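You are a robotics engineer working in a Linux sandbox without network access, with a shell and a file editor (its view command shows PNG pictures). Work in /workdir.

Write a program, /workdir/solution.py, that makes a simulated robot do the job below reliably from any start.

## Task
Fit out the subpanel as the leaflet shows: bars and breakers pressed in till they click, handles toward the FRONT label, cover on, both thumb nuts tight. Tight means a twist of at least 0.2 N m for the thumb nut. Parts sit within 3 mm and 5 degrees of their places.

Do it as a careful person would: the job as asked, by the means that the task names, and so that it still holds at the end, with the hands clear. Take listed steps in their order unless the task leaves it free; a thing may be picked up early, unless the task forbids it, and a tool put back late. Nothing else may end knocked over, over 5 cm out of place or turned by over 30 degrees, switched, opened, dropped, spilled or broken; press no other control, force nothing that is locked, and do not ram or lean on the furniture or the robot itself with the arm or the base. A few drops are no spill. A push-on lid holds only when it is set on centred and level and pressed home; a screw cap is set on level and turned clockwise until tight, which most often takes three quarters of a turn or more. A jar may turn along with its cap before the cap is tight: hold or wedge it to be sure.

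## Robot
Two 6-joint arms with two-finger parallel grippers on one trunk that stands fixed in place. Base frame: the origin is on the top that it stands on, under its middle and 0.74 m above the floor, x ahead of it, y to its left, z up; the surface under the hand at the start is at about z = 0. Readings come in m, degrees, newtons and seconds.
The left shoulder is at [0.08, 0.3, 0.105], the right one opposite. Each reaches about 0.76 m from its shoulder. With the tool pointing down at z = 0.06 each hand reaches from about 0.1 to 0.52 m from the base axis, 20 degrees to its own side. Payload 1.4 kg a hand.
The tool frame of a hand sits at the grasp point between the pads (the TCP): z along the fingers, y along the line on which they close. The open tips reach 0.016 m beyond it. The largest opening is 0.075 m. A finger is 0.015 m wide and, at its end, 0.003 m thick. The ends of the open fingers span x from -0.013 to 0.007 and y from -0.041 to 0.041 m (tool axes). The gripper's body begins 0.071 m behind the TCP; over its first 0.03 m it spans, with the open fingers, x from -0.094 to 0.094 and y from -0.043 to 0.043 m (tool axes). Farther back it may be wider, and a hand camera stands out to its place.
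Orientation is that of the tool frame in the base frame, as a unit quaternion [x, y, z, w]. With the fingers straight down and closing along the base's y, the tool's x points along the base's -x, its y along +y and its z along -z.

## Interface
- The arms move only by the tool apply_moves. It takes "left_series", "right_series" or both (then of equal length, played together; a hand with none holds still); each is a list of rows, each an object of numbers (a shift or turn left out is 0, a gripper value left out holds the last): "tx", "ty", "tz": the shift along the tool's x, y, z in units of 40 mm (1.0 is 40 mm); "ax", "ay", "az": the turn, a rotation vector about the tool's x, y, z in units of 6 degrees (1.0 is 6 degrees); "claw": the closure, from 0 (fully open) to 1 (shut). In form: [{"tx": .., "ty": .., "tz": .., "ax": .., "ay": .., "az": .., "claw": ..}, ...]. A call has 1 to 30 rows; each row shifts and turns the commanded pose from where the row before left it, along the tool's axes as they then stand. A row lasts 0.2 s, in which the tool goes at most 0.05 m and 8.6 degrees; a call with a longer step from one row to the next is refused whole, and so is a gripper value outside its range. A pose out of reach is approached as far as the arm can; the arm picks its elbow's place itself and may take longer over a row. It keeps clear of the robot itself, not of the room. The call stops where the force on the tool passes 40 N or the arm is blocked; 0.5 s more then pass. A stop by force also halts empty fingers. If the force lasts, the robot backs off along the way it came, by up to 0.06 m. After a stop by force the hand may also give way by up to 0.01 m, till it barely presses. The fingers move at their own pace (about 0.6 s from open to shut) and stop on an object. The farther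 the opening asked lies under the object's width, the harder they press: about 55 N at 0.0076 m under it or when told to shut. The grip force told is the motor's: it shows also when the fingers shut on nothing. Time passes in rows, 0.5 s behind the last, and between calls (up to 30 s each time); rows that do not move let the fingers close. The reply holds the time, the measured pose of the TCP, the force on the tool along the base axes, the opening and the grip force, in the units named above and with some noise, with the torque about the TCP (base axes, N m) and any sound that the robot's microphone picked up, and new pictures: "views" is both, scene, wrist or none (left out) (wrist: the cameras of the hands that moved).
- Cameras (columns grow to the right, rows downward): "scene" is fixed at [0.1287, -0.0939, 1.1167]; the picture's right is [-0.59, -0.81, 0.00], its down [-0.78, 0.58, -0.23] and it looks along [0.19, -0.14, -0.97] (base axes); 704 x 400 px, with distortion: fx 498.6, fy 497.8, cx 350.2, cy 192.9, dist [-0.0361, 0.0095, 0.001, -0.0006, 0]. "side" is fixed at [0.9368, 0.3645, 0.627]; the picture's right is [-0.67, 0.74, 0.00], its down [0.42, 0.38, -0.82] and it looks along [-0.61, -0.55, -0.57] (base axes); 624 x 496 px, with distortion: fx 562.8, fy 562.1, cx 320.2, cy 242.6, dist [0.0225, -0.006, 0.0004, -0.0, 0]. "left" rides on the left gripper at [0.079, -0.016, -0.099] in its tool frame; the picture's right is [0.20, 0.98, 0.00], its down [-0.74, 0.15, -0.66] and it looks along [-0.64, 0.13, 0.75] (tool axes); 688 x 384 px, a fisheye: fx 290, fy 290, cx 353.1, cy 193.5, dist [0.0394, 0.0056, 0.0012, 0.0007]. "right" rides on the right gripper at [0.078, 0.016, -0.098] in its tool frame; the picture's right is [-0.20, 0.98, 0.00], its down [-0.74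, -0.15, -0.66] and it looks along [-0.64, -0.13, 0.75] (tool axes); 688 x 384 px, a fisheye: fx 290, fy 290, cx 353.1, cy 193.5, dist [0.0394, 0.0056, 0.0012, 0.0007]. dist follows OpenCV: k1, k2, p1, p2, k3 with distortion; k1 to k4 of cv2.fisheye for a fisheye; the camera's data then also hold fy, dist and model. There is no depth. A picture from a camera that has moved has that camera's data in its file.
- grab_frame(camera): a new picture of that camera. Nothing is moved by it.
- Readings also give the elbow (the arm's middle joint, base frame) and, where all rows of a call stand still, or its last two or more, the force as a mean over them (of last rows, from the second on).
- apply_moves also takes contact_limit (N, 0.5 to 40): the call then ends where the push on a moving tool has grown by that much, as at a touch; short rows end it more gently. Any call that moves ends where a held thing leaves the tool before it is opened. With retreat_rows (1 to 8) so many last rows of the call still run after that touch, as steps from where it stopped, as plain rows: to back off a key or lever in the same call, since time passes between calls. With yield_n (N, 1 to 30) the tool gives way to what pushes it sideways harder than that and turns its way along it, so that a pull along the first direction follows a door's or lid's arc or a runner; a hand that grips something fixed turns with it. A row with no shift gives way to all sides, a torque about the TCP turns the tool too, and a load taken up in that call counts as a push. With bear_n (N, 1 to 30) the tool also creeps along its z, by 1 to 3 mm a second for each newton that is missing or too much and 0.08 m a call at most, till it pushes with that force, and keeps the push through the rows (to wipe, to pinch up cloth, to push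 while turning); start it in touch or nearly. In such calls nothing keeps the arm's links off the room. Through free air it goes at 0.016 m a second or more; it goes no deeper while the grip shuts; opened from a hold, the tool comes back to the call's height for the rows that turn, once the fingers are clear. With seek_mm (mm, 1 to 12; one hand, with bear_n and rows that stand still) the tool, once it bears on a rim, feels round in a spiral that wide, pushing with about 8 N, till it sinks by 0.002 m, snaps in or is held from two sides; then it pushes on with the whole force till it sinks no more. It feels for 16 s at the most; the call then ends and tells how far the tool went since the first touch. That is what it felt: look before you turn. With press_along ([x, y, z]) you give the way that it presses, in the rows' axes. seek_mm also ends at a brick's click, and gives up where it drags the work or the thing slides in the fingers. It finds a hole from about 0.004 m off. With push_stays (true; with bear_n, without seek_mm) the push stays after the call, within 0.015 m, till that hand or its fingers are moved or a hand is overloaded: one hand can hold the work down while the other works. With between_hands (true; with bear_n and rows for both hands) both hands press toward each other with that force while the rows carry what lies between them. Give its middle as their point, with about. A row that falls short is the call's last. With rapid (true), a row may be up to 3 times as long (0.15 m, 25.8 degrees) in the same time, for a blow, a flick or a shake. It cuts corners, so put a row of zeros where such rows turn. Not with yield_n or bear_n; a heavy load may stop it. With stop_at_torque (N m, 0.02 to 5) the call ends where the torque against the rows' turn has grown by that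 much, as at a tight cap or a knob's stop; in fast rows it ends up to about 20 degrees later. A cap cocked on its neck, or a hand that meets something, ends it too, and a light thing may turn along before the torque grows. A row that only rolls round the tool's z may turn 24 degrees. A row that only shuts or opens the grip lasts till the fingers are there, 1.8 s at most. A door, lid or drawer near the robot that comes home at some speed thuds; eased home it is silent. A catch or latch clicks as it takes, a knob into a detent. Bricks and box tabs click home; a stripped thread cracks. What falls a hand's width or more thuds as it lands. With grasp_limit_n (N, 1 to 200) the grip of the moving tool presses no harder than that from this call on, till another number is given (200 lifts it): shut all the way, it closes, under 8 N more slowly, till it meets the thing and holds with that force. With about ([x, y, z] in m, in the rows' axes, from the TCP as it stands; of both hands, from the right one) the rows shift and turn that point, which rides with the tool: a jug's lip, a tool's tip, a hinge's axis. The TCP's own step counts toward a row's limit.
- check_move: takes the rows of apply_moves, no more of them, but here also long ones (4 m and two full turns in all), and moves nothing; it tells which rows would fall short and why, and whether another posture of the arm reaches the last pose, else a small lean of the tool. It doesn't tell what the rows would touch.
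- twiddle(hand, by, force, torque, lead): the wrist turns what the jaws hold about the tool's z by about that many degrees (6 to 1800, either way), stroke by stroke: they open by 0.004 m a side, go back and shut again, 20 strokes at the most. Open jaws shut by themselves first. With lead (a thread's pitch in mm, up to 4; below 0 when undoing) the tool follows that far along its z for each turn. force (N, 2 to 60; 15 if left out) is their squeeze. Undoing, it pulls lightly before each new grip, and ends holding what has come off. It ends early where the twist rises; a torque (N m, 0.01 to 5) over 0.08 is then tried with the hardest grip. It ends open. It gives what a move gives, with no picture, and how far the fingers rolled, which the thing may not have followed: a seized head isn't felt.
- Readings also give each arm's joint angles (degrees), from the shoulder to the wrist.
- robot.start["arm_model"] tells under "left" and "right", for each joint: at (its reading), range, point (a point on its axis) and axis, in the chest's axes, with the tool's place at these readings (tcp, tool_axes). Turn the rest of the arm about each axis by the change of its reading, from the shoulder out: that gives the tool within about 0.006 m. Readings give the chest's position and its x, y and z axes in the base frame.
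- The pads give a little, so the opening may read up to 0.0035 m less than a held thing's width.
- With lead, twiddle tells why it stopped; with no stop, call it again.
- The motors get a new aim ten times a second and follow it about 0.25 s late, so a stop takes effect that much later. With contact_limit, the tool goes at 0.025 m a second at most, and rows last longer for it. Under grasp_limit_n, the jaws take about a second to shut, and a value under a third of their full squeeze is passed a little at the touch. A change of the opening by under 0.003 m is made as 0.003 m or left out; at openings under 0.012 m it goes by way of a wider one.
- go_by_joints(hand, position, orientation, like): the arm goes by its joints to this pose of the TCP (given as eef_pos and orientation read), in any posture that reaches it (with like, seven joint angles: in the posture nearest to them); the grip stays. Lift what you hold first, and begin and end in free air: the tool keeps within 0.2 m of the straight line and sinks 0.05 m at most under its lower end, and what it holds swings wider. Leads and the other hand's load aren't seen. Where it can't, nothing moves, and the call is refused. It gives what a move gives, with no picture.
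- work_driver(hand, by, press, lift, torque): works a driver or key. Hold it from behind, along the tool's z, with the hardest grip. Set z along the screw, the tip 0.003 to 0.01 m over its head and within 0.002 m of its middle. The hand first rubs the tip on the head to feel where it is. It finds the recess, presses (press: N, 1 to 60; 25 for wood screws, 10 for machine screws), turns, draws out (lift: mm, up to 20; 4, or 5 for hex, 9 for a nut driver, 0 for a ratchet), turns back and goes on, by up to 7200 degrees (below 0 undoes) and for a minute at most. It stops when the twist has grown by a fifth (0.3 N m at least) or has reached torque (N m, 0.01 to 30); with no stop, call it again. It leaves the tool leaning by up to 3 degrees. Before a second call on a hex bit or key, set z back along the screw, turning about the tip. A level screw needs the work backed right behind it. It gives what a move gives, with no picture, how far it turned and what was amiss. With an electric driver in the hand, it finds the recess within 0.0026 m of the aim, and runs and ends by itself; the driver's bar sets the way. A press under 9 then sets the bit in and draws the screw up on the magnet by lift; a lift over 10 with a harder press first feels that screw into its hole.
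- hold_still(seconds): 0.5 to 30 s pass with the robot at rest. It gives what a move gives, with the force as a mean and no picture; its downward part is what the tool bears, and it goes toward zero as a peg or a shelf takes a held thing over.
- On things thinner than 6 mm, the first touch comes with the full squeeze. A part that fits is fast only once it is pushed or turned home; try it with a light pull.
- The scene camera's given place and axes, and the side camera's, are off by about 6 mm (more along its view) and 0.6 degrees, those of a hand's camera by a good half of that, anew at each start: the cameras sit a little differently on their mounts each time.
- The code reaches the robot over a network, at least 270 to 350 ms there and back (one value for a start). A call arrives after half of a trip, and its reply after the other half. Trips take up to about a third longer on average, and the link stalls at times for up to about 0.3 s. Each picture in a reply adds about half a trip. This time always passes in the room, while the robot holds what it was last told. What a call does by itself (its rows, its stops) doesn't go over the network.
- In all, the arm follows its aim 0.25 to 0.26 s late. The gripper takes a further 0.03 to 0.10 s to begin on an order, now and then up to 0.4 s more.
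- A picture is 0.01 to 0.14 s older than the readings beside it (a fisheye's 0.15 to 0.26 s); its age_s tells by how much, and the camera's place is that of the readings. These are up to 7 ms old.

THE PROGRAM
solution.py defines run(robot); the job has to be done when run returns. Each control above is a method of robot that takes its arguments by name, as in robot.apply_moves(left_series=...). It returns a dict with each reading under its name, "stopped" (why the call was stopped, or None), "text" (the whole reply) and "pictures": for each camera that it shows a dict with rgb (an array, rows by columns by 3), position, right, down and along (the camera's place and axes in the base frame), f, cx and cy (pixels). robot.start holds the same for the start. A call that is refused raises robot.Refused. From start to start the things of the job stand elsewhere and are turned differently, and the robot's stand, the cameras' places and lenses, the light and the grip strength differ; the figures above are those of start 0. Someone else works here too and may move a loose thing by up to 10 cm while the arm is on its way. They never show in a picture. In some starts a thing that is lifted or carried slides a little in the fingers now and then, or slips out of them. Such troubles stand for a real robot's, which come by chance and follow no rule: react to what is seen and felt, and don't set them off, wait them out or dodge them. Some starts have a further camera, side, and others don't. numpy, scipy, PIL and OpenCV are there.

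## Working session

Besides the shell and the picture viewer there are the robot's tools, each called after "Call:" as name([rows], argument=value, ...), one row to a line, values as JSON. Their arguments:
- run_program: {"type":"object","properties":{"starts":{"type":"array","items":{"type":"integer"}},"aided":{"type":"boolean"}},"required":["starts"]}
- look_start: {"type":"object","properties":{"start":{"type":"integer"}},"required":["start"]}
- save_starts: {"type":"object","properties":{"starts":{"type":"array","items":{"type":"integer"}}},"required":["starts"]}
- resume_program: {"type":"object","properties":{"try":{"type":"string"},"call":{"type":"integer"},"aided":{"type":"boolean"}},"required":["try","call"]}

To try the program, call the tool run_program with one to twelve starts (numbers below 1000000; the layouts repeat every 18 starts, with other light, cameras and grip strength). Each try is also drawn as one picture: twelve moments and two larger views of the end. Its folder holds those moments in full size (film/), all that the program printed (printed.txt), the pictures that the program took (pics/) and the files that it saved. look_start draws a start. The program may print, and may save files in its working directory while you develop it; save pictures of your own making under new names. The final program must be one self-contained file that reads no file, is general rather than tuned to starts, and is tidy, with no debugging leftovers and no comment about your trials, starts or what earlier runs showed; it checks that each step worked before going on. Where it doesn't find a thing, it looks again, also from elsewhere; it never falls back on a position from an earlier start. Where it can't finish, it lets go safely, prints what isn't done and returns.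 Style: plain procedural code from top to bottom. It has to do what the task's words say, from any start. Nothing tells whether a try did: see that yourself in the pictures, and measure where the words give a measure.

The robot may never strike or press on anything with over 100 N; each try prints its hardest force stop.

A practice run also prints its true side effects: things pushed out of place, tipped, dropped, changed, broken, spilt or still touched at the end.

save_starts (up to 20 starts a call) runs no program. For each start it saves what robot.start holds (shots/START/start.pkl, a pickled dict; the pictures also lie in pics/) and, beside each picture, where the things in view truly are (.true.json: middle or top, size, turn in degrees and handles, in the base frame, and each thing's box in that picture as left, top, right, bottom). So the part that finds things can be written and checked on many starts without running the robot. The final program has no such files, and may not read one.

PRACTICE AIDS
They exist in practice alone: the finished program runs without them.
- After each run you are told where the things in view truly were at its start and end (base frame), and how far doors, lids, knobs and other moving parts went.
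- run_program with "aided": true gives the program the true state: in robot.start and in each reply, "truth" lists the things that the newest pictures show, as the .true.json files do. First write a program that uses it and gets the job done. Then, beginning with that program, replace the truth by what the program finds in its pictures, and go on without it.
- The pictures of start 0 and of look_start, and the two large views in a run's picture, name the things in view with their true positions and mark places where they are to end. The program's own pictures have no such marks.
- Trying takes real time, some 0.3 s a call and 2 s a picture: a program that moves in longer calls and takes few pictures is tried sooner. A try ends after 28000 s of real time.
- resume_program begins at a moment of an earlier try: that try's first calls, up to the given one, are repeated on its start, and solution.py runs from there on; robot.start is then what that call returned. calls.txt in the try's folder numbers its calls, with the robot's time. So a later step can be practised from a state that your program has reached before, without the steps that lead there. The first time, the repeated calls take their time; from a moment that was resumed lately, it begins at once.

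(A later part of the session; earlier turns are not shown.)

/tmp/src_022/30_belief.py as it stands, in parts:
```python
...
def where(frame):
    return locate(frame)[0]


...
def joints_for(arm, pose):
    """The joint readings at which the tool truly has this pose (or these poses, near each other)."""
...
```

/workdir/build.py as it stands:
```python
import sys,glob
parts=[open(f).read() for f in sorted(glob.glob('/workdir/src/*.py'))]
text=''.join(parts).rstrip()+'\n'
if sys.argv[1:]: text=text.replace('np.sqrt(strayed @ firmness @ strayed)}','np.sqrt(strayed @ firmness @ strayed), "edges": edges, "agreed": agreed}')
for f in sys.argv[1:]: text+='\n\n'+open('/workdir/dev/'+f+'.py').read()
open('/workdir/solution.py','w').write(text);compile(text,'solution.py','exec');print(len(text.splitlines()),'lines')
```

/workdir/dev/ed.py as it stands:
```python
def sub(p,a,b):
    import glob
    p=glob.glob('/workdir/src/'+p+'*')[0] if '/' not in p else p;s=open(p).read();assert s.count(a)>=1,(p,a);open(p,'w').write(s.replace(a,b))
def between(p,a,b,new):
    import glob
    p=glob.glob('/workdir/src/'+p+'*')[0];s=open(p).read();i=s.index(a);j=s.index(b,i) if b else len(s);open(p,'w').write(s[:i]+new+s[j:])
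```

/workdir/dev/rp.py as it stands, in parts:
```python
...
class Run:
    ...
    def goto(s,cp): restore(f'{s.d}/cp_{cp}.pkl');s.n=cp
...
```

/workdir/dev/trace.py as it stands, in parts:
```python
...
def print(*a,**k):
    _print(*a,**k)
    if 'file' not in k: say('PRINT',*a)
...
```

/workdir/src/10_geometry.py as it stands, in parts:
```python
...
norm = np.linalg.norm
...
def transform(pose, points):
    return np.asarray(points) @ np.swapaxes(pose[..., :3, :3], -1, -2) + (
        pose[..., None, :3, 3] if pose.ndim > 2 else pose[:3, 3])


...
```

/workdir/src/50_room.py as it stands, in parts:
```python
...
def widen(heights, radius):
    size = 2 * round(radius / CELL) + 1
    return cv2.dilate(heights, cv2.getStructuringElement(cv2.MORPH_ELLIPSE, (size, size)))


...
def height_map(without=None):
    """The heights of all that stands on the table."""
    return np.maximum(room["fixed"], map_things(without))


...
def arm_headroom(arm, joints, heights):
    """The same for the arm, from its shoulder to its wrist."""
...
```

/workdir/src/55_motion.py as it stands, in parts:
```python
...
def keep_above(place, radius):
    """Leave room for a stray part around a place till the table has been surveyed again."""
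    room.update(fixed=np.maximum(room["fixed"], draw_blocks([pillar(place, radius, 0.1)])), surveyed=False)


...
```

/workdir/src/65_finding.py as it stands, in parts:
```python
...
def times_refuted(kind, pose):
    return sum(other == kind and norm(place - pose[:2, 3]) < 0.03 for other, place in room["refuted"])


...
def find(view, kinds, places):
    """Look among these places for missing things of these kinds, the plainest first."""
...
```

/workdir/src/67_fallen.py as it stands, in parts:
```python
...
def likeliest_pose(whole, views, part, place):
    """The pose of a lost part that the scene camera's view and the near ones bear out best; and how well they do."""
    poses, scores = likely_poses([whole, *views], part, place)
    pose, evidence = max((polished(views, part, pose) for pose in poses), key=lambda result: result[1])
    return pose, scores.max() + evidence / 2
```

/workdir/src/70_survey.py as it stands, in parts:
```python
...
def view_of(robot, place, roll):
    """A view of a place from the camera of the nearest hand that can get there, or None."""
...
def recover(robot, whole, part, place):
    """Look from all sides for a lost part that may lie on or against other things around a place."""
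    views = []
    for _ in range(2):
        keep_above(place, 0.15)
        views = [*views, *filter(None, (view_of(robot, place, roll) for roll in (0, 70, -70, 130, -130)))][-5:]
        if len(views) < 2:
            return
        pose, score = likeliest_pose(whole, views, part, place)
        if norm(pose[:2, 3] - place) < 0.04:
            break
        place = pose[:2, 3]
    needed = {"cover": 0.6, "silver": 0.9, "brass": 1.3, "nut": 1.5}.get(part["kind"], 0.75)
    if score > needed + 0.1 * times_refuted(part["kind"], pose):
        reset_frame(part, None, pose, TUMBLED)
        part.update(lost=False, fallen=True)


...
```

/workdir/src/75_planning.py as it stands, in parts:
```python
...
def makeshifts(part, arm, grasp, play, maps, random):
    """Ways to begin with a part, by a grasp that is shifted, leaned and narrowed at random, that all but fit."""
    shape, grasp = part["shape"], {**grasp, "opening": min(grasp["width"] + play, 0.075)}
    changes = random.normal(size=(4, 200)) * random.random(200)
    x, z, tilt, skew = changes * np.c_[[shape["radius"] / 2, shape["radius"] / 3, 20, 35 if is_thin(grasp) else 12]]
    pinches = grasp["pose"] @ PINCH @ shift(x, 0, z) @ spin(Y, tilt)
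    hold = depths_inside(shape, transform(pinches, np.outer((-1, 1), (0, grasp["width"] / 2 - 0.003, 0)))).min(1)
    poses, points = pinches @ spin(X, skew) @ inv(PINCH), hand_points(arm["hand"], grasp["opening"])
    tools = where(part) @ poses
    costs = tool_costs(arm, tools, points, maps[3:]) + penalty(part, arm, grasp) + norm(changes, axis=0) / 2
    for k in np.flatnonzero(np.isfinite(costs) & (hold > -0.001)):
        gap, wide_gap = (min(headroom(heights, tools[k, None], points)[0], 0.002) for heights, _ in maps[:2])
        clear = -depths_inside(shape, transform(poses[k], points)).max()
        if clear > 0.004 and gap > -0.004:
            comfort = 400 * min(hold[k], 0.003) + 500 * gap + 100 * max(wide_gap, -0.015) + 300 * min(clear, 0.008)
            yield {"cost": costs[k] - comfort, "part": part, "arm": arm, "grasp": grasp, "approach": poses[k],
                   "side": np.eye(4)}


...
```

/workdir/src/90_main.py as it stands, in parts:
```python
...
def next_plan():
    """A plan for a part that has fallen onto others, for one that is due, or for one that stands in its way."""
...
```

```bash
cd /workdir; cat src/60_grasps.py; cat dev/rp.py; cat dev/drops2.py
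```

```text
# ---------------------------------------------------------------- grasps and seats

FINGERTIP = 0.0156
BARS = ("brass", "silver")


def depths_inside(shape, points):
    """How deep each point lies in a shape; negative outside."""
    return np.max([-(points @ s["planes"][:, :3].T + s["planes"][:, 3]).max(-1) for s in shape["solids"]], 0)


def grasps_about(kind, pinch, width, tilts, depths, final=-1):
    """Grasps that close along the y axis of a frame in the part, tilted about it, each as deep as it may go.

    Those tilted by no more than final will do to set the part into its seat.
    """
    grasps, opening = [], min(width + 0.017, 0.075)
    fingers = hand_points("right", opening)
    for tilt, flip in itertools.product(tilts, (0, 180)):
        for depth in depths if abs(tilt) < 20 or kind in PAINT else depths[-1:]:
            pose = pinch @ spin(Y, tilt) @ spin(Z, flip) @ DOWN @ shift(z=depth / 1000 - FINGERTIP)
            if depths_inside(SHAPES[kind], transform(pose, fingers)).max() < -0.0019:
                grasps.append({"pose": pose, "width": width, "opening": opening, "final": abs(tilt) <= final,
                               "steep": abs(tilt) > 15})
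                break
    return grasps


def grasps_for(kind):
    steep = [s * t for s in (-1, 1) for t in (10, 20, 30, 36, 42, 48, 55)]
    if kind in PAINT:
        width = 2 * SHAPES[kind]["points"][:, X].max()
        nose = grasps_about(kind, shift(z=0.0505), 0.044, [0, *steep, -70, 70, -90, 90], (8, 7, 6, 5, 4), 0)
        for grasp in nose[:2]:  # higher and off the middle, so that the fingers' flare clears the next breaker
            grasp["pose"] = grasp["pose"] @ shift(0.0035, 0, -0.0015)
        flanks = grasps_about(kind, shift(z=0.03) @ spin(Z, 90), width, range(-180, 180, 45), (6,))
        for s, (y, height) in itertools.product((-1, 1), ((0.014, 0.056), (0.0315, 0.04), (-0.0315, 0.04))):
            pinch = shift(s * (width / 2 - 0.0118), y, height / 2) @ spin(X, 90) @ spin(Y, s * 90)
            flanks += grasps_about(kind, pinch, height, (0, -25, 25), (5,))
        return nose + flanks
    if kind == "nut":
        return (grasps_about(kind, shift(z=0.01), 0.025, (0, -12, 12, -24, 24, -48, 48, -90, 90), (5, 3), 0)
                + grasps_about(kind, shift(z=0.01), 0.025, (-138, 138, 180), (0,)))
    if kind == "cover":
        return [grasp for y in (-0.0585, 0.0585)
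                for grasp in grasps_about(kind, shift(0, y, 0.011), 0.012, (0,), (5,), 0)]
    return (grasps_about(kind, shift(z=0.009), 0.01, [0, *steep, -140, 140, 180], (4, 2), 30)
            + grasps_about(kind, shift(0.0055, 0, 0.0082) @ spin(X, 90), 0.0165,
                           [side + t for side in (0, 180) for t in (0, *steep)], (3, 0)))


def list_seats():
    """Where each part belongs in the enclosure, in the order of the leaflet's steps."""
    places = [("brass", 0, shift(-0.03, -0.062, 0.0302)), ("silver", 0, shift(0.03, 0.062, 0.0302))]
    slots = 0
    for colour in BREAKER_ROW:
        wide = 2 if colour == "green" else 1
        places.append((colour, 1, shift((slots + wide / 2 - 6) * SLOT_PITCH / 1000, 0, 0.01)))
        slots += wide
    places += [("cover", 2, shift(z=0.052)), *(("nut", 3, shift(s * 0.15, s * 0.064, 0.055)) for s in (-1, 1))]
    return [{"kind": kind, "step": step, "pose": pose, "part": None, "done": False, "failures": []}
            for kind, step, pose in places]


GRASPS = {kind: [{**grasp, "number": number} for number, grasp in enumerate(grasps_for(kind))]
          for kind in SHAPES if kind != "enclosure"}


exec(open('/workdir/dev/lg.py').read().split("if __name__")[0])
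import gzip
def restore(f):
    b,a,c,t,r,s,sh=pickle.load(gzip.open(f,'rb'));seats[:]=s;SHAPES['enclosure']=sh;belief.update(b);arms.update(a);cameras.update(c);things[:]=t;room.update(r);room['fixed']=room['fixed'].astype(np.float32)
class Run:
    def __init__(s,spec,upto=1e9): s.d=rundir(*spec.split(':'));s.L=readlog(s.d,upto);s.M=picmap(s.d,s.L);s.C={e[1]:e for e in s.L if e[0]=='call'}
    def goto(s,cp): restore(f'{s.d}/cp_{cp}.pkl');s.n=cp
    def upto(s,n):
        for k in range(s.n+1,n+1):
            if 'left_eef_pos' in s.C[k][4]: take_readings(s.C[k][4])
        s.n=n
        return next((load(f) for f in s.M.get(n,{}).values()),None)
def near(kind,xy=(0,0)): return min((t for t in things if t['kind']==kind),key=lambda t:norm(where(t)[:2,3]-xy))
def sig(f): return (np.sqrt(np.diag(f))*np.r_[[1000]*3,[57.3]*3]).round(2)
# practice only: let chosen parts fall on their way, to rehearse the recovery
import os as _os
_n=int(_os.getcwd().split('start')[-1])
_PLAN=[{('brass',0):1,('breaker',3):1},{('silver',0):1,('nut',0):1},{('breaker',0):1,('breaker',7):.8},{('breaker',5):1,('cover',0):1},
       {('breaker',9):1,('nut',1):.8},{('breaker',1):.5,('nut',0):.5},{('cover',0):.5,('breaker',10):1},{('green',0):1,('silver',0):.5}][_n%8]
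_travel=travel;_COUNT={};_line_up=line_up;_ARMED=[None]
def line_up(robot,arm,*a):
    k=family(arm['holds']['kind']);n=_COUNT[k]=_COUNT.get(k,-1)+1
    _ARMED[0]=_PLAN.pop((k,n),None)
    return _line_up(robot,arm,*a)
def travel(robot,arm,goal,rise=0.,**o):
    if _ARMED[0] and arm['holds']:
        frac,_ARMED[0]=_ARMED[0],None;part=arm['holds']
        way=find_way(arm,goal,rise+.02);k=max(3,int(frac*len(way)))
        move(robot,arm,way[:k-2])
        try: move(robot,arm,way[k-2:k],claw=claw_for(arm['width']+.012))
        except Setback: pass
        if arm['holds']: lose(part)
        say('== DROPPED',part['kind'],(where(part)[:3,3]*1000).round())
        raise Setback('dropped for practice')
    return _travel(robot,arm,goal,rise,**o)
_CAP[0]=5200
```

```bash
cd /workdir; export OMP_NUM_THREADS=1; cp -r src src_bak_043; cat > /tmp/e1.py <<'EOF'
exec(open('/workdir/dev/ed.py').read())
sub('70_','''    views = []
    for _ in range(2):
        keep_above(place, 0.15)
        views = [*views, *filter(None, (view_of(robot, place, roll) for roll in (0, 70, -70, 130, -130)))][-5:]
        if len(views) < 2:
            return
        pose, score = likeliest_pose(whole, views, part, place)
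        if norm(pose[:2, 3] - place) < 0.04:
            break
        place = pose[:2, 3]
    needed = {"cover": 0.6, "silver": 0.9, "brass": 1.3, "nut": 1.5}.get(part["kind"], 0.75)
    if score > needed + 0.1 * times_refuted(part["kind"], pose):
''','''    views, finds = [], []
    for _ in range(2):
        keep_above(place, 0.15)
        views = [*views, *filter(None, (view_of(robot, place, roll) for roll in (0, 70, -70, 130, -130)))][-5:]
        if len(views) < 2:
            return
        finds.append(likeliest_pose(whole, views, part, place))
        middle = transform(finds[-1][0], part["shape"]["middle"])[:2]
        if norm(middle - place) < 0.04:
            break
        place = middle
    pose, score = max(finds, key=lambda find: find[1])
    needed = {"cover": 0.6, "silver": 0.9, "brass": 1.3, "nut": 1.5}.get(part["kind"], 0.75)
    if score > needed + 0.1 * times_refuted(part["kind"], pose):
''')
sub('75_','''        if clear > 0.004 and gap > -0.004:
''','''        if clear > 0.004 and gap > -0.004 and arm_headroom(arm, joints_for(arm, tools[k]), maps[1][0]) > 0:
''')
EOF
python /tmp/e1.py; python build.py hooks trace; cat dev/trace.py; sed -n 1,158p src/10_geometry.py
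```

```text
2721 lines
import traceback as _tb, glob as _gl
_T0=_tm.time();_LAST={};_CAP=[4200]
def say(*a):
    with open('trace.txt','a') as o: print(f'[{_N[0]}]',*a,file=o)
def checkpoint(name):
    r=dict(room,fixed=room['fixed'].astype(np.float16))
    import gzip;_pk.dump((belief,arms,cameras,things,r,seats,SHAPES['enclosure']),gzip.open(f'cp_{_N[0]}.pkl','wb',1))
def restore(robot,f):
    import gzip;b,a,c,t,r,s,sh=_pk.load(gzip.open(f,'rb'));seats[:]=s;SHAPES['enclosure']=sh;belief.update(b);arms.update(a);cameras.update(c);things[:]=t;room.update(r);room['fixed']=room['fixed'].astype(np.float32);[a.setdefault('latched',False) for a in arms.values()]
    if robot is not None and 'left_eef_pos' in robot.start: take_readings(robot.start)
def stance_of(k,T): return int(np.argmax([st[2,:3]@T[2,:3] for st in STANCES[k]]))
def xy(T): return (T[:2,3]*1000).round().astype(int)
def r1(v): return np.round(v,1).tolist()
def wrap(name,before=None,after=None):
    f=globals()[name]
    def g(*a,**k):
        if before: before(*a,**k)
        r=f(*a,**k)
        if after: after(r,*a,**k)
        return r
    globals()[name]=g
def _plan(robot,p):
    checkpoint('');part=p['part'];g=p['grasp']
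    say(f"== {part['kind']} st{stance_of(part['kind'],where(part))} {xy(where(part))} {p['arm']['hand']} g{g['number']}/{apart(p['approach'],g['pose'])[1]:.0f} cost {p['cost']:.1f} real {_tm.time()-_T0:.0f} cpu {_tm.process_time():.0f} t {_LAST.get('t',0):.0f}")
wrap('pick',_plan)
wrap('survey',lambda r:(checkpoint(''),say('== survey',missing_kinds())),lambda o,r:say('surveyed, missing',missing_kinds(),f"real {_tm.time()-_T0:.0f}"))
wrap('adopt',None,lambda t,view,f:say('found',f['kind'],t['kind'],stance_of(f['kind'],f['stance']),stance_of(t['kind'],where(t)),xy(where(t)@shift(*t['shape']['middle'])),f"su {f['support']:.2f} sc {f['score']:.2f}"))
wrap('choose_goal',None,lambda g,a:(checkpoint(''),say(' goal',[s is g['seat'] for s in seats].index(True) if g['seat'] else f"table st{stance_of(a['holds']['kind'],g['pose'])} {xy(g['pose'])}",'in hand',r1(mm(a['holds']['pose']@a['grasp']['pose'])))))
wrap('look',None,lambda r,robot,arm,wanted=():wanted and say('  look',' '.join(f"{t['kind'][:3]} {f['support']:.2f}/{f['surprise']:.1f}/{f['count']:.0f}{'' if f['good'] else ' BAD'}" if f else t['kind'][:3]+' NONE' for t,f in zip(wanted,r[1]))))
wrap('offset_from',None,lambda r,*a:say('  off',r1(np.r_[r[:3]*1000,np.degrees(r[3:])])))
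wrap('close_on',lambda robot,arm,part,grasp,*a:say('  down',r1(mm(inv(where(part)@grasp['pose'])@where(arm)))),lambda r,robot,arm,*a:say('  width',arm['width']))
wrap('bear_on',None,lambda r,robot,arm,poses,force,*a,**k:say('  bear',r1(force),'F',r.get(arm['hand']+'_force'),'off',r1(mm(inv(where(enclosure())@np.reshape(poses,(-1,4,4))[-1])@where(arm['holds'])))))
wrap('lose',lambda t:say('LOST',t['kind'],(where(t)[:3,3]*1000).round()))
wrap('draw_back',lambda r:(checkpoint(''),say('== draw back')))
wrap('inspect',lambda r,p,roll:say('  inspect',(p*1000).round(),roll))
wrap('tighten',lambda *a:(checkpoint(''),say('== tighten')))
_take=take_readings
def take_readings(r):
    _take(r);_LAST['t']=r['t']
    for l in r.get('text','').splitlines():
        if (l.split(':')[0] not in r or 'out of reach' in l or l.startswith('heard') or l.startswith('stopped')) and not l.startswith('chest') and 'joints allow' not in l and l.strip(): say('  >>',l[:170])
    if _tm.time()-_T0>_CAP[0]: raise SystemExit
_print=print
def print(*a,**k):
    _print(*a,**k)
    if 'file' not in k: say('PRINT',*a)
_run=run
def run(robot):
    robot=_Spy(robot)
    try:
        if robot.start.get('t',1)>0:
            exec(open('/workdir/dev/resume.py').read(),globals(),dict(robot=robot))
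        else: _run(robot)
    except SystemExit: say('CAP')
    except Exception:
        say(_tb.format_exc());raise
    finally: checkpoint('');say(f"END real {_tm.time()-_T0:.0f} cpu {_tm.process_time():.0f} t {_LAST.get('t',0):.0f}")
_move=move
def move(robot,arm,way,step=.035,load=None,**k):
    r=_move(robot,arm,way,step,load,**k)
    if "stop_at_torque" in k or (k.get("still")==2 and load is not None): say('  twist',None if load is None else r1(load[5]*10),'j6',r1(arm['joints'][5]),r[arm['hand']+'_wrist_torque'],r[arm['hand']+'_force'],'w',arm['width'],[r1(mm(s['part']['pose'])[:3]) for s in seats if s['kind']=='nut' and s['part'] and not s['done']])
    return r
wrap('likeliest_pose',None,lambda r,whole,views,part,place:(checkpoint(''),say('== recover',part['kind'],len(views),f'score {r[1]:.2f} up',r1(r[0][2,:3]),(1000*transform(r[0],part['shape']['middle'])).round())))
wrap('makeshift_plan',None,lambda r,parts:r and say('  makeshift'))
"""Fit out the subpanel: two bars, eleven breakers, the cover and two thumb nuts.

Every part has a small solid model. Fitting its edges to the pictures feeds one Kalman filter that
holds the places of the parts together with the errors of the arms and the cameras. Each part is
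then fetched, looked at again in the fingers over its seat, pushed home and checked.
Lengths are in metres and angles in degrees; only the shapes are written in millimetres.
"""
import itertools
import re

import cv2
import numpy as np
from scipy.spatial import ConvexHull
from scipy.spatial.transform import Rotation

# ---------------------------------------------------------------- poses

X, Y, Z = 0, 1, 2
inv = np.linalg.inv
norm = np.linalg.norm


def shift(x=0.0, y=0.0, z=0.0):
    """Pose, or stack of poses, of a pure translation."""
    place = np.stack(np.broadcast_arrays(x, y, z), -1)
    pose = np.tile(np.eye(4), place.shape[:-1] + (1, 1))
    pose[..., :3, 3] = place
    return pose


def spin(axis, degrees):
    """Pose, or stack of poses, of a pure turn about a coordinate axis."""
    angle = np.radians(degrees)
    pose = np.tile(np.eye(4), np.shape(angle) + (1, 1))
    i, j = (axis + 1) % 3, (axis + 2) % 3
    pose[..., i, i] = pose[..., j, j] = np.cos(angle)
    pose[..., j, i] = np.sin(angle)
    pose[..., i, j] = -np.sin(angle)
    return pose


def from_twist(twist):
    """Pose from a shift followed by a rotation vector in radians."""
    pose = np.eye(4)
    pose[:3, :3] = cv2.Rodrigues(np.array(twist[3:], float))[0]
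    pose[:3, 3] = twist[:3]
    return pose


def to_twist(pose):
    return np.r_[pose[:3, 3], Rotation.from_matrix(pose[:3, :3]).as_rotvec()]


def adjoint(pose):
    """Matrix that carries a twist from the pose's own frame to the frame it is given in."""
    matrix = np.zeros((6, 6))
    matrix[:3, :3] = matrix[3:, 3:] = pose[:3, :3]
    matrix[:3, 3:] = np.cross(pose[:3, 3], pose[:3, :3].T).T
    return matrix


def transform(pose, points):
    return np.asarray(points) @ np.swapaxes(pose[..., :3, :3], -1, -2) + (
        pose[..., None, :3, 3] if pose.ndim > 2 else pose[:3, 3])


def apart(a, b):
    """Distance and angle between two poses."""
    twist = to_twist(inv(a) @ b)
    return norm(twist[:3]), np.degrees(norm(twist[3:]))


def spread(*sigmas):
    """Covariance of a twist from three lengths in millimetres and three angles in degrees."""
    return np.diag(np.r_[np.array(sigmas[:3]) / 1000, np.radians(sigmas[3:])] ** 2)


# ---------------------------------------------------------------- kinematics

SIDE = {"left": 1.0, "right": -1.0}
DOWN = spin(Y, 180)
JOINT_AXES = (Z, Y, Y, Y, X, Z)
JOINT_LOW = np.array([-140.0, -88.0, 2.0, -88.0, -88.0, -118.0])
JOINT_HIGH = np.array([140.0, 118.0, 175.0, 88.0, 88.0, 118.0])
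STIFFNESS = np.radians([80.0, 80.0, 80.0, 10.0, 10.0, 10.0])  # N m per degree
STICTION = np.array([0.1, 0.45, 0.4, 0.2, 0.15, 0.17])
UPPER_ARM, FOREARM, WRIST_LINK = 0.264, (0.245, 0.0, 0.06), 0.074
WRIST_TO_TCP = (0.044, 0.0, 0.1663)


def shoulder(hand):
    return np.array([0.06, 0.3 * SIDE[hand], 0.105])


def reach_to(places):
    """How far places on the table are from the nearer shoulder."""
    return np.min([norm(places - shoulder(hand)[:2], axis=-1) for hand in SIDE], 0)


def links(hand, joints):
    """Poses of the six links and of the tool for one or many sets of joint angles."""
    q = np.moveaxis(np.asarray(joints, float), -1, 0)
    steps = [shift(*shoulder(hand)) @ spin(Z, q[0]), shift(0.02) @ spin(Y, q[1]),
             shift(z=UPPER_ARM) @ spin(Y, q[2] - 90), shift(*FOREARM) @ spin(Y, q[3] - 90),
             shift(z=-WRIST_LINK) @ spin(X, q[4]), DOWN @ spin(Z, q[5]), shift(*WRIST_TO_TCP)]
    return list(itertools.accumulate(steps, np.matmul))


def forward(hand, joints):
    return links(hand, joints)[-1]


def inverse(hand, pose):
    """Joint angles for one or many tool poses; not a number where the arm is too short."""
    wrist = pose[..., :3, 3] - pose[..., :3, :3] @ WRIST_TO_TCP - shoulder(hand)
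    yaw = np.degrees(np.arctan2(wrist[..., 1], wrist[..., 0]))
    local = spin(Z, -yaw) @ pose
    lean = np.degrees(np.arcsin(np.clip(local[..., 1, 2], -1, 1)))
    pitch = np.arctan2(-local[..., 0, 2], -local[..., 2, 2])
    rest = DOWN @ spin(X, -lean) @ spin(Y, -np.degrees(pitch)) @ local
    roll = np.degrees(np.arctan2(rest[..., 1, 0], rest[..., 0, 0]))
    out = np.hypot(wrist[..., 0], wrist[..., 1]) - 0.02 + WRIST_LINK * np.sin(pitch)
    up = wrist[..., 2] + WRIST_LINK * np.cos(pitch)
    a, b = UPPER_ARM, norm(FOREARM)
    cosine = (out ** 2 + up ** 2 - a * a - b * b) / (2 * a * b)
    bend = np.arccos(np.where(np.abs(cosine) <= 1, cosine, np.nan))
    tilt = np.degrees(np.arctan2(out, up) - np.arctan2(b * np.sin(bend), a + b * np.cos(bend)))
    elbow = np.degrees(bend + np.arctan2(FOREARM[2], FOREARM[0]))
    return np.stack([yaw, tilt, elbow, np.degrees(pitch) + 180 - tilt - elbow, lean, roll], -1)


def room_in_joints(joints):
    """Degrees left to the nearest joint limit or to the stretched elbow; negative out of reach."""
    room = np.minimum(joints - JOINT_LOW, JOINT_HIGH - joints).min(-1)
    return np.nan_to_num(np.minimum(room, (joints[..., 2] - 22) / 2), nan=-90.0)


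def joint_twists(chain):
    """The base-frame twist of each joint for one radian, as columns."""
    return np.array([adjoint(link)[:, 3 + axis] for link, axis in zip(chain, JOINT_AXES)]).T


def jacobian(hand, joints):
    """Shift of the TCP and turn of the tool along the base axes for one radian of each joint."""
    chain = links(hand, joints)
    return adjoint(shift(*-chain[-1][:3, 3])) @ joint_twists(chain)


def gravity_torques(chain):
    """Rough torque of the arm's own weight about each joint."""
    at = [link[:3, 3] for link in chain]
    masses = [(1.2, (at[1] + at[2]) / 2, 2), (1.0, (at[2] + at[3]) / 2, 3), (0.7, at[4], 4),
              (0.8, transform(chain[-1], (-0.03, 0.0, -0.1)), 6)]
    twists = joint_twists(chain)
    return sum((np.arange(6) < borne_by) * (-9.8 * mass * np.array([0, 0, 1, y, -x, 0]) @ twists)
               for mass, (x, y, _), borne_by in masses)
```

```bash
cd /workdir; export OMP_NUM_THREADS=1; python dev/tv.py 043:202 545-600 | cut -c1-200 | head -40; ls runs/ | tail -10
```

```text
[545] look blu 0.89/2.0/926
[546] down [-1.2 -0.4 0.4 0 -0.1 0.1]
[547] width 0.0434
[549] look blu 0.84/0.7/942
[549] goal 12 in hand [0.9 -0.3 -0.6 -0.2 0.3 0.1]
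[551] look blu 0.79/1.4/786 enc 0.69/0.8/2252
[553] look blu 0.80/1.0/775 enc 0.66/1.3/2310
[553] off [0.4 0.6 -0.8 -0.6 -0.2 0.3]
[555] look blu 0.83/0.4/695 enc 0.66/1.0/2454
[555] off [0.2 0.9 0.1 0.5 -0.2 0.2]
[557] bear [0 0 -4] F [-1.1 -0.2 2.7] off [0 0.6 0.1 0.2 0 -0.3]
[557] off [0 0.6 0.1 0.2 0 -0.3]
[558] bear [0 0 -1] F [-1.5 -0.2 0.3] off [0.3 0.6 0.4 0.1 0 -0.2]
[563] >> heard: snap
[566] look blu 0.85/0.6/523 enc 0.71/1.1/3438
[566] off [0.4 0.3 -0.3 0.3 -0.1 -0.5]
[566] makeshift
[566] == yellow st2 [ 523 -180] left g22/5 cost -2.6 real 1502 cpu 201 t 1537
[570] >> stopped in row 28 (left hand): the arm was blocked (upper arm on something outside); the commanded pose is now the measured one
[570] PRINT Setback: the arm was stopped on its way: stopped in row 28 (left hand): the arm was blocked (upper arm on something outside); the commande
[570] == draw back
[573] makeshift
[573] == yellow st2 [ 523 -180] right g60/14 cost -2.4 real 1525 cpu 206 t 1570
[579] look yel 0.65/4.6/773
[581] look yel 0.71/1.2/632
[583] look yel 0.70/2.4/699
[585] down [2.4 1.5 -5.3 10.1 -10 1.0]
[586] width 0.0582
[587] >> stopped in row 6 (right hand): the held thing left the tool; the commanded pose is now the measured one
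[587] LOST yellow [ 523. -181. 43.]
[587] PRINT Setback: a part has slipped out of the fingers
[587] == draw back
[590] == survey ['yellow']
[594] inspect [ 518. -150.] 0
[597] found yellow yellow 2 2 [ 521 -150] su 0.92 sc 0.86
[600] surveyed missing [] real 1574
[600] makeshift
[600] == yellow st2 [ 522 -184] right g33/4 cost -2.5 real 1579 cpu 214 t 1651
041_start101
042_start101
043_start200
043_start201
043_start202
043_start203
043_start204
043_start205
043_start206
043_start207
```

```bash
cd /workdir; export OMP_NUM_THREADS=1; cat > /tmp/t1.py <<'EOF'
exec(open('/workdir/dev/rp.py').read())
r=Run('043:202');r.goto(566)
p=next_plan()
print(p['arm']['hand'],p['grasp']['number'],p['cost'])
arm=p['arm'];T=where(p['part'])@p['approach']
print(arm_headroom(arm,joints_for(arm,T),widen(height_map(),0.003)))
EOF
python /tmp/t1.py
```

```text
right 60 -2.5414196104374915
0.11680084278894731
```

Call:
run_program(starts=[102,103,104,106,107,108,109,110], aided=false)

```text
start 102: the program ran to its end; ended at 1991 s after 796 calls; force stops 0; side effects: none; picture: runs/044_start102/film.png
truly, at the start (base frame, m): subpanel enclosure middle [0.258, -0.34, 0.033], turned -83.0 degrees; panel cover middle [0.488, -0.349, 0.01], turned -87.0 degrees; brass ground bar middle [0.413, -0.004, 0.008], turned -110.0 degrees; silver neutral bar middle [0.472, -0.637, 0.005], turned 104.0 degrees; green double breaker middle [0.378, -0.605, 0.033], turned -89.0 degrees; red twenty amp breaker middle [0.189, -0.126, 0.033], turned -96.0 degrees; red twenty amp breaker middle [0.264, -0.558, 0.033], turned -91.0 degrees; blue fifteen amp breaker middle [0.289, -0.086, 0.033], turned -98.0 degrees; yellow twenty five amp breaker middle [0.383, -0.134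, 0.033], turned -90.0 degrees; blue fifteen amp breaker middle [0.27, -0.618, 0.033], turned -85.0 degrees; blue fifteen amp breaker middle [0.176, -0.02, 0.033], turned -116.0 degrees; red twenty amp breaker middle [0.401, -0.081, 0.033], turned -103.0 degrees; yellow twenty five amp breaker middle [0.138, -0.598, 0.033], turned -97.0 degrees; red twenty amp breaker middle [0.307, -0.004, 0.033], turned -117.0 degrees; blue fifteen amp breaker middle [0.392, -0.679, 0.033], turned -77.0 degrees; thumb nut middle [0.456, -0.135, 0.008], turned -110.0 degrees
truly, at the end (base frame, m): subpanel enclosure middle [0.259, -0.34, 0.033], turned -83.0 degrees; panel cover middle [0.259, -0.341, 0.062], turned -83.0 degrees; brass ground bar middle [0.194, -0.317, 0.038], turned 97.0 degrees; silver neutral bar middle [0.324, -0.362, 0.038], turned -83.0 degrees; green double breaker middle [0.243, -0.214, 0.043], turned -83.0 degrees; red twenty amp breaker middle [0.266, -0.403, 0.043], turned -84.0 degrees; red twenty amp breaker middle [0.272, -0.453, 0.043], turned -83.0 degrees; blue fifteen amp breaker middle [0.263, -0.378, 0.043], turned -84.0 degrees; yellow twenty five amp breaker middle [0.257, -0.327, 0.043], turned -83.0 degrees; blue fifteen amp breaker middle [0.275, -0.478, 0.043], turned -83.0 degrees; blue fifteen amp breaker middle [0.26, -0.352, 0.043], turned -85.0 degrees; red twenty amp breaker middle [0.251, -0.277, 0.043], turned -83.0 degrees; yellow twenty five amp breaker middle [0.269, -0.428, 0.043], turned -84.0 degrees; red twenty amp breaker middle [0.248, -0.252, 0.043], turned -83.0 degrees; blue fifteen amp breaker middle [0.254, -0.302, 0.043], turned -83.0 degrees; thumb nut middle [0.34, -0.481, 0.063], turned -68.0 degrees
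Setback: the silver part is not seen where it should be
Setback: a part has slipped out of the fingers
The subpanel is fitted out.

start 103: the program ran to its end; ended at 2091 s after 773 calls; force stops 0; side effects: none; picture: runs/044_start103/film.png
truly, at the start (base frame, m): subpanel enclosure middle [0.253, -0.051, 0.033], turned -87.0 degrees; panel cover middle [0.45, -0.037, 0.01], turned -89.0 degrees; brass ground bar middle [0.457, 0.27, 0.008], turned -108.0 degrees; silver neutral bar middle [0.465, -0.312, 0.008], turned -95.0 degrees; green double breaker middle [0.395, -0.278, 0.033], turned -93.0 degrees; red twenty amp breaker middle [0.249, 0.175, 0.033], turned -107.0 degrees; red twenty amp breaker middle [0.267, -0.255, 0.033], turned -94.0 degrees; blue fifteen amp breaker middle [0.158, 0.183, 0.033], turned -124.0 degrees; yellow twenty five amp breaker middle [0.367, 0.176, 0.033], turned -89.0 degrees; blue fifteen amp breaker middle [0.235, -0.308, 0.033], turned -109.0 degrees; blue fifteen amp breaker middle [0.275, 0.27, 0.033], turned -102.0 degrees; red twenty amp breaker middle [0.379, 0.236, 0.033], turned -86.0 degrees; yellow twenty five amp breaker middle [0.284, -0.376, 0.033], turned -95.0 degrees; red twenty amp breaker middle [0.292, 0.336, 0.033], turned -60.0 degrees; blue fifteen amp breaker middle [0.387, -0.37, 0.033], turned -60.0 degrees; thumb nut middle [0.45, 0.189, 0.008], turned -107.0 degrees
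truly, at the end (base frame, m): subpanel enclosure middle [0.254, -0.051, 0.033], turned -88.0 degrees; panel cover middle [0.255, -0.051, 0.062], turned -88.0 degrees; brass ground bar middle [0.19, -0.023, 0.038], turned 92.0 degrees; silver neutral bar middle [0.317, -0.078, 0.038], turned -87.0 degrees; green double breaker middle [0.248, 0.076, 0.043], turned -88.0 degrees; red twenty amp breaker middle [0.25, 0.038, 0.043], turned -88.0 degrees; red twenty amp breaker middle [0.258, -0.165, 0.043], turned -88.0 degrees; blue fifteen amp breaker middle [0.254, -0.063, 0.043], turned -89.0 degrees; yellow twenty five amp breaker middle [0.253, -0.038, 0.043], turned -87.0 degrees; blue fifteen amp breaker middle [0.26, -0.19, 0.043], turned -89.0 degrees; blue fifteen amp breaker middle [0.252, -0.013, 0.043], turned -87.0 degrees; red twenty amp breaker middle [0.251, 0.013, 0.043], turned -87.0 degrees; yellow twenty five amp breaker middle [0.257, -0.14, 0.043], turned -87.0 degrees; red twenty amp breaker middle [0.256, -0.114, 0.043], turned -88.0 degrees; blue fifteen amp breaker middle [0.255, -0.089, 0.043], turned -88.0 degrees; thumb nut middle [0.183, 0.096, 0.063], turned -97.0 degrees
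The subpanel is fitted out.

start 104: the program ran to its end; ended at 2181 s after 824 calls; force stops 0; side effects: none; picture: runs/044_start104/film.png
truly, at the start (base frame, m): subpanel enclosure middle [0.294, -0.029, 0.033], turned -90.0 degrees; panel cover middle [0.487, -0.045, 0.01], turned -90.0 degrees; brass ground bar middle [0.469, 0.225, 0.008], turned -88.0 degrees; silver neutral bar middle [0.492, -0.31, 0.008], turned -75.0 degrees; green double breaker middle [0.381, -0.261, 0.033], turned -92.0 degrees; red twenty amp breaker middle [0.144, 0.049, 0.033], turned -101.0 degrees; red twenty amp breaker middle [0.245, -0.243, 0.033], turned -71.0 degrees; blue fifteen amp breaker middle [0.151, 0.137, 0.033], turned -86.0 degrees; yellow twenty five amp breaker middle [0.336, 0.173, 0.033], turned -92.0 degrees; blue fifteen amp breaker middle [0.261, -0.297, 0.033], turned -87.0 degrees; blue fifteen amp breaker middle [0.242, 0.242, 0.033], turned -58.0 degrees; red twenty amp breaker middle [0.406, 0.23, 0.033], turned -85.0 degrees; yellow twenty five amp breaker middle [0.178, -0.372, 0.012], turned 153.0 degrees; red twenty amp breaker middle [0.294, 0.331, 0.033], turned -70.0 degrees; blue fifteen amp breaker middle [0.387, -0.369, 0.012], turned -70.0 degrees; thumb nut middle [0.396, 0.285, 0.008], turned -93.0 degrees
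truly, at the end (base frame, m): subpanel enclosure middle [0.293, -0.029, 0.033], turned -90.0 degrees; panel cover middle [0.293, -0.03, 0.062], turned -90.0 degrees; brass ground bar middle [0.232, 0.001, 0.038], turned 90.0 degrees; silver neutral bar middle [0.355, -0.06, 0.038], turned 90.0 degrees; green double breaker middle [0.294, 0.098, 0.043], turned -91.0 degrees; red twenty amp breaker middle [0.293, -0.143, 0.043], turned -91.0 degrees; red twenty amp breaker middle [0.293, -0.093, 0.043], turned -91.0 degrees; blue fifteen amp breaker middle [0.292, -0.169, 0.043], turned -91.0 degrees; yellow twenty five amp breaker middle [0.293, -0.118, 0.043], turned -90.0 degrees; blue fifteen amp breaker middle [0.293, -0.042, 0.043], turned -90.0 degrees; blue fifteen amp breaker middle [0.293, -0.067, 0.043], turned -90.0 degrees; red twenty amp breaker middle [0.294, 0.06, 0.043], turned -90.0 degrees; yellow twenty five amp breaker middle [0.294, -0.016, 0.043], turned -91.0 degrees; red twenty amp breaker middle [0.294, 0.034, 0.043], turned -90.0 degrees; blue fifteen amp breaker middle [0.294, 0.009, 0.043], turned -90.0 degrees; thumb nut middle [0.231, 0.121, 0.063], turned -86.0 degrees
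Setback: a part has slipped out of the fingers
The subpanel is fitted out.

start 106: the program ran to its end; ended at 2597 s after 1070 calls; force stops 0; side effects: none; picture: runs/044_start106/film.png
truly, at the start (base frame, m): subpanel enclosure middle [0.3, -0.282, 0.033], turned -89.0 degrees; panel cover middle [0.494, -0.314, 0.01], turned -91.0 degrees; brass ground bar middle [0.465, -0.08, 0.008], turned -100.0 degrees; silver neutral bar middle [0.459, -0.563, 0.008], turned -108.0 degrees; green double breaker middle [0.358, -0.558, 0.033], turned -88.0 degrees; red twenty amp breaker middle [0.154, -0.08, 0.033], turned -98.0 degrees; red twenty amp breaker middle [0.172, -0.52, 0.033], turned -107.0 degrees; blue fifteen amp breaker middle [0.26, -0.043, 0.033], turned -83.0 degrees; yellow twenty five amp breaker middle [0.374, -0.073, 0.033], turned -86.0 degrees; blue fifteen amp breaker middle [0.328, -0.492, 0.033], turned -78.0 degrees; blue fifteen amp breaker middle [0.172, 0.035, 0.012], turned 156.0 degrees; red twenty amp breaker middle [0.385, -0.027, 0.033], turned -85.0 degrees; yellow twenty five amp breaker middle [0.247, -0.633, 0.033], turned -87.0 degrees; red twenty amp breaker middle [0.381, 0.073, 0.033], turned -104.0 degrees; blue fifteen amp breaker middle [0.397, -0.643, 0.033], turned -86.0 degrees; thumb nut middle [0.486, 0.031, 0.008], turned -99.0 degrees
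truly, at the end (base frame, m): subpanel enclosure middle [0.3, -0.282, 0.033], turned -89.0 degrees; panel cover middle [0.3, -0.282, 0.062], turned -89.0 degrees; brass ground bar middle [0.237, -0.254, 0.038], turned -89.0 degrees; silver neutral bar middle [0.363, -0.311, 0.038], turned -89.0 degrees; green double breaker middle [0.298, -0.155, 0.043], turned -89.0 degrees; red twenty amp breaker middle [0.299, -0.219, 0.043], turned -89.0 degrees; red twenty amp breaker middle [0.302, -0.397, 0.043], turned -89.0 degrees; blue fifteen amp breaker middle [0.299, -0.244, 0.043], turned -89.0 degrees; yellow twenty five amp breaker middle [0.3, -0.27, 0.043], turned -89.0 degrees; blue fifteen amp breaker middle [0.303, -0.422, 0.043], turned -89.0 degrees; blue fifteen amp breaker middle [0.3, -0.295, 0.043], turned -89.0 degrees; red twenty amp breaker middle [0.298, -0.193, 0.043], turned -90.0 degrees; yellow twenty five amp breaker middle [0.302, -0.371, 0.043], turned -89.0 degrees; red twenty amp breaker middle [0.301, -0.346, 0.043], turned -89.0 degrees; blue fifteen amp breaker middle [0.301, -0.32, 0.043], turned -90.0 degrees; thumb nut middle [0.233, -0.134, 0.063], turned 155.0 degrees
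Setback: the brass part is not seen where it should be
Setback: a part has slipped out of the fingers
Setback: a part has slipped out of the fingers
Setback: the nut did not take on its stud
Setback: the nut did not take on its stud
Setback: the nut did not take on its stud
Setback: the nut did not take on its stud
Setback: the nut part is not of the colour, or not the way round, that it seemed
Setback: a part has slipped out of the fingers
Setback: the nut part is not of the colour, or not the way round, that it seemed
The subpanel is fitted out.

start 107: the program ran to its end; ended at 606 s after 212 calls; force stops 0; side effects: sub neutral is still touched; picture: runs/044_start107/film.png
truly, at the start (base frame, m): subpanel enclosure middle [0.247, -0.183, 0.033], turned -89.0 degrees; panel cover middle [0.444, -0.179, 0.01], turned -89.0 degrees; brass ground bar middle [0.405, 0.059, 0.008], turned -103.0 degrees; silver neutral bar middle [0.433, -0.443, 0.008], turned -90.0 degrees; green double breaker middle [0.341, -0.421, 0.025], turned -38.0 degrees; red twenty amp breaker middle [0.211, 0.018, 0.033], turned -86.0 degrees; red twenty amp breaker middle [0.155, -0.397, 0.033], turned -74.0 degrees; blue fifteen amp breaker middle [0.223, 0.066, 0.033], turned -84.0 degrees; yellow twenty five amp breaker middle [0.33, 0.02, 0.033], turned -90.0 degrees; blue fifteen amp breaker middle [0.189, -0.462, 0.033], turned -89.0 degrees; blue fifteen amp breaker middle [0.176, 0.172, 0.033], turned -120.0 degrees; red twenty amp breaker middle [0.326, 0.079, 0.033], turned -104.0 degrees; yellow twenty five amp breaker middle [0.197, -0.51, 0.033], turned -95.0 degrees; red twenty amp breaker middle [0.311, 0.153, 0.033], turned -117.0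 degrees; blue fifteen amp breaker middle [0.389, -0.544, 0.033], turned -99.0 degrees; thumb nut middle [0.478, 0.044, 0.008], turned -146.0 degrees
truly, at the end (base frame, m): subpanel enclosure middle [0.247, -0.183, 0.033], turned -89.0 degrees; panel cover middle [0.444, -0.179, 0.01], turned -89.0 degrees; brass ground bar middle [0.185, -0.154, 0.038], turned -89.0 degrees; silver neutral bar middle [0.413, -0.477, 0.04], turned 159.0 degrees; green double breaker middle [0.341, -0.421, 0.025], turned -38.0 degrees; red twenty amp breaker middle [0.211, 0.018, 0.033], turned -86.0 degrees; red twenty amp breaker middle [0.155, -0.397, 0.033], turned -74.0 degrees; blue fifteen amp breaker middle [0.223, 0.066, 0.033], turned -84.0 degrees; yellow twenty five amp breaker middle [0.33, 0.02, 0.033], turned -90.0 degrees; blue fifteen amp breaker middle [0.189, -0.462, 0.033], turned -89.0 degrees; blue fifteen amp breaker middle [0.176, 0.172, 0.033], turned -120.0 degrees; red twenty amp breaker middle [0.326, 0.079, 0.033], turned -104.0 degrees; yellow twenty five amp breaker middle [0.197, -0.51, 0.033], turned -95.0 degrees; red twenty amp breaker middle [0.311, 0.153, 0.033], turned -117.0 degrees; blue fifteen amp breaker middle [0.389, -0.544, 0.033], turned -99.0 degrees; thumb nut middle [0.478, 0.044, 0.008], turned -146.0 degrees
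Setback: the silver part is not of the colour, or not the way round, that it seemed
Setback: a pose is out of reach
Setback: the silver part is not seen where it should be
Setback: no clear way was found
Setback: no clear way was found
Setback: no clear way was found
Setback: no clear way was found
Setback: no clear way was found
Setback: no clear way was found
Setback: no clear way was found
Setback: no clear way was found
Setback: no clear way was found
Setback: no clear way was found
Setback: no clear way was found
Setback: no clear way was found
Setback: no clear way was found
Setback: no clear way was found
Setback: no clear way was found
Setback: no clear way was found
Setback: no clear way was found
Setback: no clear way was found
Setback: no clear way was found
Setback: no clear way was found
Setback: no clear way was found
Setback: no clear way was found
Not done: silver, green, red, red, blue, yellow, blue, blue, red, yellow, red, blue, cover, nut, nut

start 108: the program ran to its end; ended at 2518 s after 944 calls; force stops 0; side effects: none; picture: runs/044_start108/film.png
truly, at the start (base frame, m): subpanel enclosure middle [0.296, -0.202, 0.033], turned -91.0 degrees; panel cover middle [0.497, -0.205, 0.01], turned -91.0 degrees; brass ground bar middle [0.475, 0.025, 0.008], turned -100.0 degrees; silver neutral bar middle [0.452, -0.455, 0.008], turned -91.0 degrees; green double breaker middle [0.382, -0.442, 0.033], turned -79.0 degrees; red twenty amp breaker middle [0.292, 0.017, 0.012], turned -106.0 degrees; red twenty amp breaker middle [0.265, -0.4, 0.033], turned -90.0 degrees; blue fifteen amp breaker middle [0.162, 0.014, 0.033], turned -103.0 degrees; yellow twenty five amp breaker middle [0.398, 0.004, 0.033], turned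 -93.0 degrees; blue fifteen amp breaker middle [0.277, -0.454, 0.012], turned -112.0 degrees; blue fifteen amp breaker middle [0.283, 0.158, 0.012], turned 73.0 degrees; red twenty amp breaker middle [0.38, 0.052, 0.033], turned -90.0 degrees; yellow twenty five amp breaker middle [0.188, -0.499, 0.033], turned -102.0 degrees; red twenty amp breaker middle [0.435, 0.167, 0.012], turned 139.0 degrees; blue fifteen amp breaker middle [0.399, -0.538, 0.033], turned -76.0 degrees; thumb nut middle [0.543, 0.07, 0.008], turned -67.0 degrees
truly, at the end (base frame, m): subpanel enclosure middle [0.296, -0.202, 0.033], turned -91.0 degrees; panel cover middle [0.296, -0.202, 0.062], turned -92.0 degrees; brass ground bar middle [0.235, -0.171, 0.038], turned -92.0 degrees; silver neutral bar middle [0.358, -0.234, 0.038], turned -91.0 degrees; green double breaker middle [0.3, -0.075, 0.043], turned -91.0 degrees; red twenty amp breaker middle [0.298, -0.139, 0.043], turned -91.0 degrees; red twenty amp breaker middle [0.295, -0.266, 0.043], turned -91.0 degrees; blue fifteen amp breaker middle [0.296, -0.215, 0.043], turned -92.0 degrees; yellow twenty five amp breaker middle [0.294, -0.291, 0.043], turned -91.0 degrees; blue fifteen amp breaker middle [0.295, -0.24, 0.043], turned -92.0 degrees; blue fifteen amp breaker middle [0.293, -0.342, 0.043], turned -91.0 degrees; red twenty amp breaker middle [0.293, -0.317, 0.043], turned -91.0 degrees; yellow twenty five amp breaker middle [0.297, -0.19, 0.043], turned -91.0 degrees; red twenty amp breaker middle [0.299, -0.114, 0.043], turned -92.0 degrees; blue fifteen amp breaker middle [0.297, -0.164, 0.043], turned -92.0 degrees; thumb nut middle [0.236, -0.051, 0.063], turned 66.0 degrees
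Setback: a part has slipped out of the fingers
Setback: a part has slipped out of the fingers
Setback: a part has slipped out of the fingers
Setback: a part has slipped out of the fingers
The subpanel is fitted out.

start 109: the program ran to its end; ended at 4299 s after 1279 calls; force stops 0; side effects: none; picture: runs/044_start109/film.png
truly, at the start (base frame, m): subpanel enclosure middle [0.245, -0.34, 0.033], turned -90.0 degrees; panel cover middle [0.445, -0.34, 0.01], turned -90.0 degrees; brass ground bar middle [0.393, -0.106, 0.008], turned -69.0 degrees; silver neutral bar middle [0.416, -0.645, 0.008], turned -81.0 degrees; green double breaker middle [0.324, -0.575, 0.033], turned -80.0 degrees; red twenty amp breaker middle [0.216, -0.129, 0.033], turned -84.0 degrees; red twenty amp breaker middle [0.203, -0.545, 0.012], turned -100.0 degrees; blue fifteen amp breaker middle [0.139, -0.072, 0.033], turned -104.0 degrees; yellow twenty five amp breaker middle [0.314, -0.12, 0.012], turned -86.0 degrees; blue fifteen amp breaker middle [0.088, -0.611, 0.033], turned 91.0 degrees; blue fifteen amp breaker middle [0.16, 0.02, 0.033], turned -101.0 degrees; red twenty amp breaker middle [0.311, -0.07, 0.033], turned -94.0 degrees; yellow twenty five amp breaker middle [0.195, -0.654, 0.012], turned -120.0 degrees; red twenty amp breaker middle [0.28, 0.031, 0.033], turned -123.0 degrees; blue fifteen amp breaker middle [0.342, -0.655, 0.033], turned -60.0 degrees; thumb nut middle [0.461, -0.108, 0.008], turned -122.0 degrees
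truly, at the end (base frame, m): subpanel enclosure middle [0.245, -0.34, 0.033], turned -90.0 degrees; panel cover middle [0.445, -0.34, 0.01], turned -90.0 degrees; brass ground bar middle [0.183, -0.31, 0.038], turned 90.0 degrees; silver neutral bar middle [0.307, -0.37, 0.038], turned -90.0 degrees; green double breaker middle [0.477, -0.501, 0.036], turned 43.0 degrees; red twenty amp breaker middle [0.245, -0.251, 0.043], turned -90.0 degrees; red twenty amp breaker middle [0.245, -0.404, 0.043], turned -90.0 degrees; blue fifteen amp breaker middle [0.245, -0.302, 0.043], turned -90.0 degrees; yellow twenty five amp breaker middle [0.245, -0.429, 0.043], turned -90.0 degrees; blue fifteen amp breaker middle [0.245, -0.378, 0.043], turned -90.0 degrees; blue fifteen amp breaker middle [0.245, -0.353, 0.043], turned -90.0 degrees; red twenty amp breaker middle [0.245, -0.277, 0.043], turned -90.0 degrees; yellow twenty five amp breaker middle [0.245, -0.327, 0.043], turned -90.0 degrees; red twenty amp breaker middle [0.245, -0.454, 0.043], turned -90.0 degrees; blue fifteen amp breaker middle [0.245, -0.48, 0.043], turned -90.0 degrees; thumb nut middle [0.461, -0.108, 0.008], turned -122.0 degrees
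Setback: a part has slipped out of the fingers
Setback: no part that is due is found within reach
Setback: the green part is not seen where it should be
Setback: no part that is due is found within reach

start 110: the program ran to its end; ended at 2207 s after 814 calls; force stops 0; side effects: none; picture: runs/044_start110/film.png
truly, at the start (base frame, m): subpanel enclosure middle [0.247, -0.033, 0.033], turned -92.0 degrees; panel cover middle [0.478, -0.073, 0.01], turned -90.0 degrees; brass ground bar middle [0.483, 0.2, 0.008], turned -86.0 degrees; silver neutral bar middle [0.473, -0.316, 0.008], turned -92.0 degrees; green double breaker middle [0.386, -0.308, 0.033], turned -91.0 degrees; red twenty amp breaker middle [0.289, 0.177, 0.033], turned -83.0 degrees; red twenty amp breaker middle [0.276, -0.247, 0.033], turned -89.0 degrees; blue fifteen amp breaker middle [0.172, 0.215, 0.033], turned -100.0 degrees; yellow twenty five amp breaker middle [0.388, 0.17, 0.033], turned -87.0 degrees; blue fifteen amp breaker middle [0.255, -0.305, 0.033], turned -104.0 degrees; blue fifteen amp breaker middle [0.163, 0.278, 0.033], turned -115.0 degrees; red twenty amp breaker middle [0.394, 0.218, 0.033], turned -83.0 degrees; yellow twenty five amp breaker middle [0.25, -0.374, 0.033], turned -99.0 degrees; red twenty amp breaker middle [0.332, 0.335, 0.012], turned 12.0 degrees; blue fifteen amp breaker middle [0.382, -0.365, 0.033], turned -83.0 degrees; thumb nut middle [0.423, 0.302, 0.008], turned -80.0 degrees
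truly, at the end (base frame, m): subpanel enclosure middle [0.248, -0.033, 0.033], turned -92.0 degrees; panel cover middle [0.248, -0.034, 0.062], turned -92.0 degrees; brass ground bar middle [0.186, -0.001, 0.038], turned -92.0 degrees; silver neutral bar middle [0.309, -0.065, 0.038], turned -92.0 degrees; green double breaker middle [0.251, 0.094, 0.043], turned -92.0 degrees; red twenty amp breaker middle [0.25, 0.056, 0.043], turned -92.0 degrees; red twenty amp breaker middle [0.244, -0.148, 0.043], turned -92.0 degrees; blue fifteen amp breaker middle [0.249, 0.005, 0.043], turned -92.0 degrees; yellow twenty five amp breaker middle [0.248, -0.021, 0.043], turned -92.0 degrees; blue fifteen amp breaker middle [0.243, -0.173, 0.043], turned -91.0 degrees; blue fifteen amp breaker middle [0.246, -0.071, 0.043], turned -92.0 degrees; red twenty amp breaker middle [0.249, 0.03, 0.043], turned -90.0 degrees; yellow twenty five amp breaker middle [0.245, -0.122, 0.043], turned -91.0 degrees; red twenty amp breaker middle [0.246, -0.097, 0.043], turned -92.0 degrees; blue fifteen amp breaker middle [0.247, -0.046, 0.043], turned -93.0 degrees; thumb nut middle [0.188, 0.119, 0.063], turned -49.0 degrees
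Setback: a part has slipped out of the fingers
Setback: a part has slipped out of the fingers
Setback: a part has slipped out of the fingers
Setback: a part has slipped out of the fingers
The subpanel is fitted out.
```

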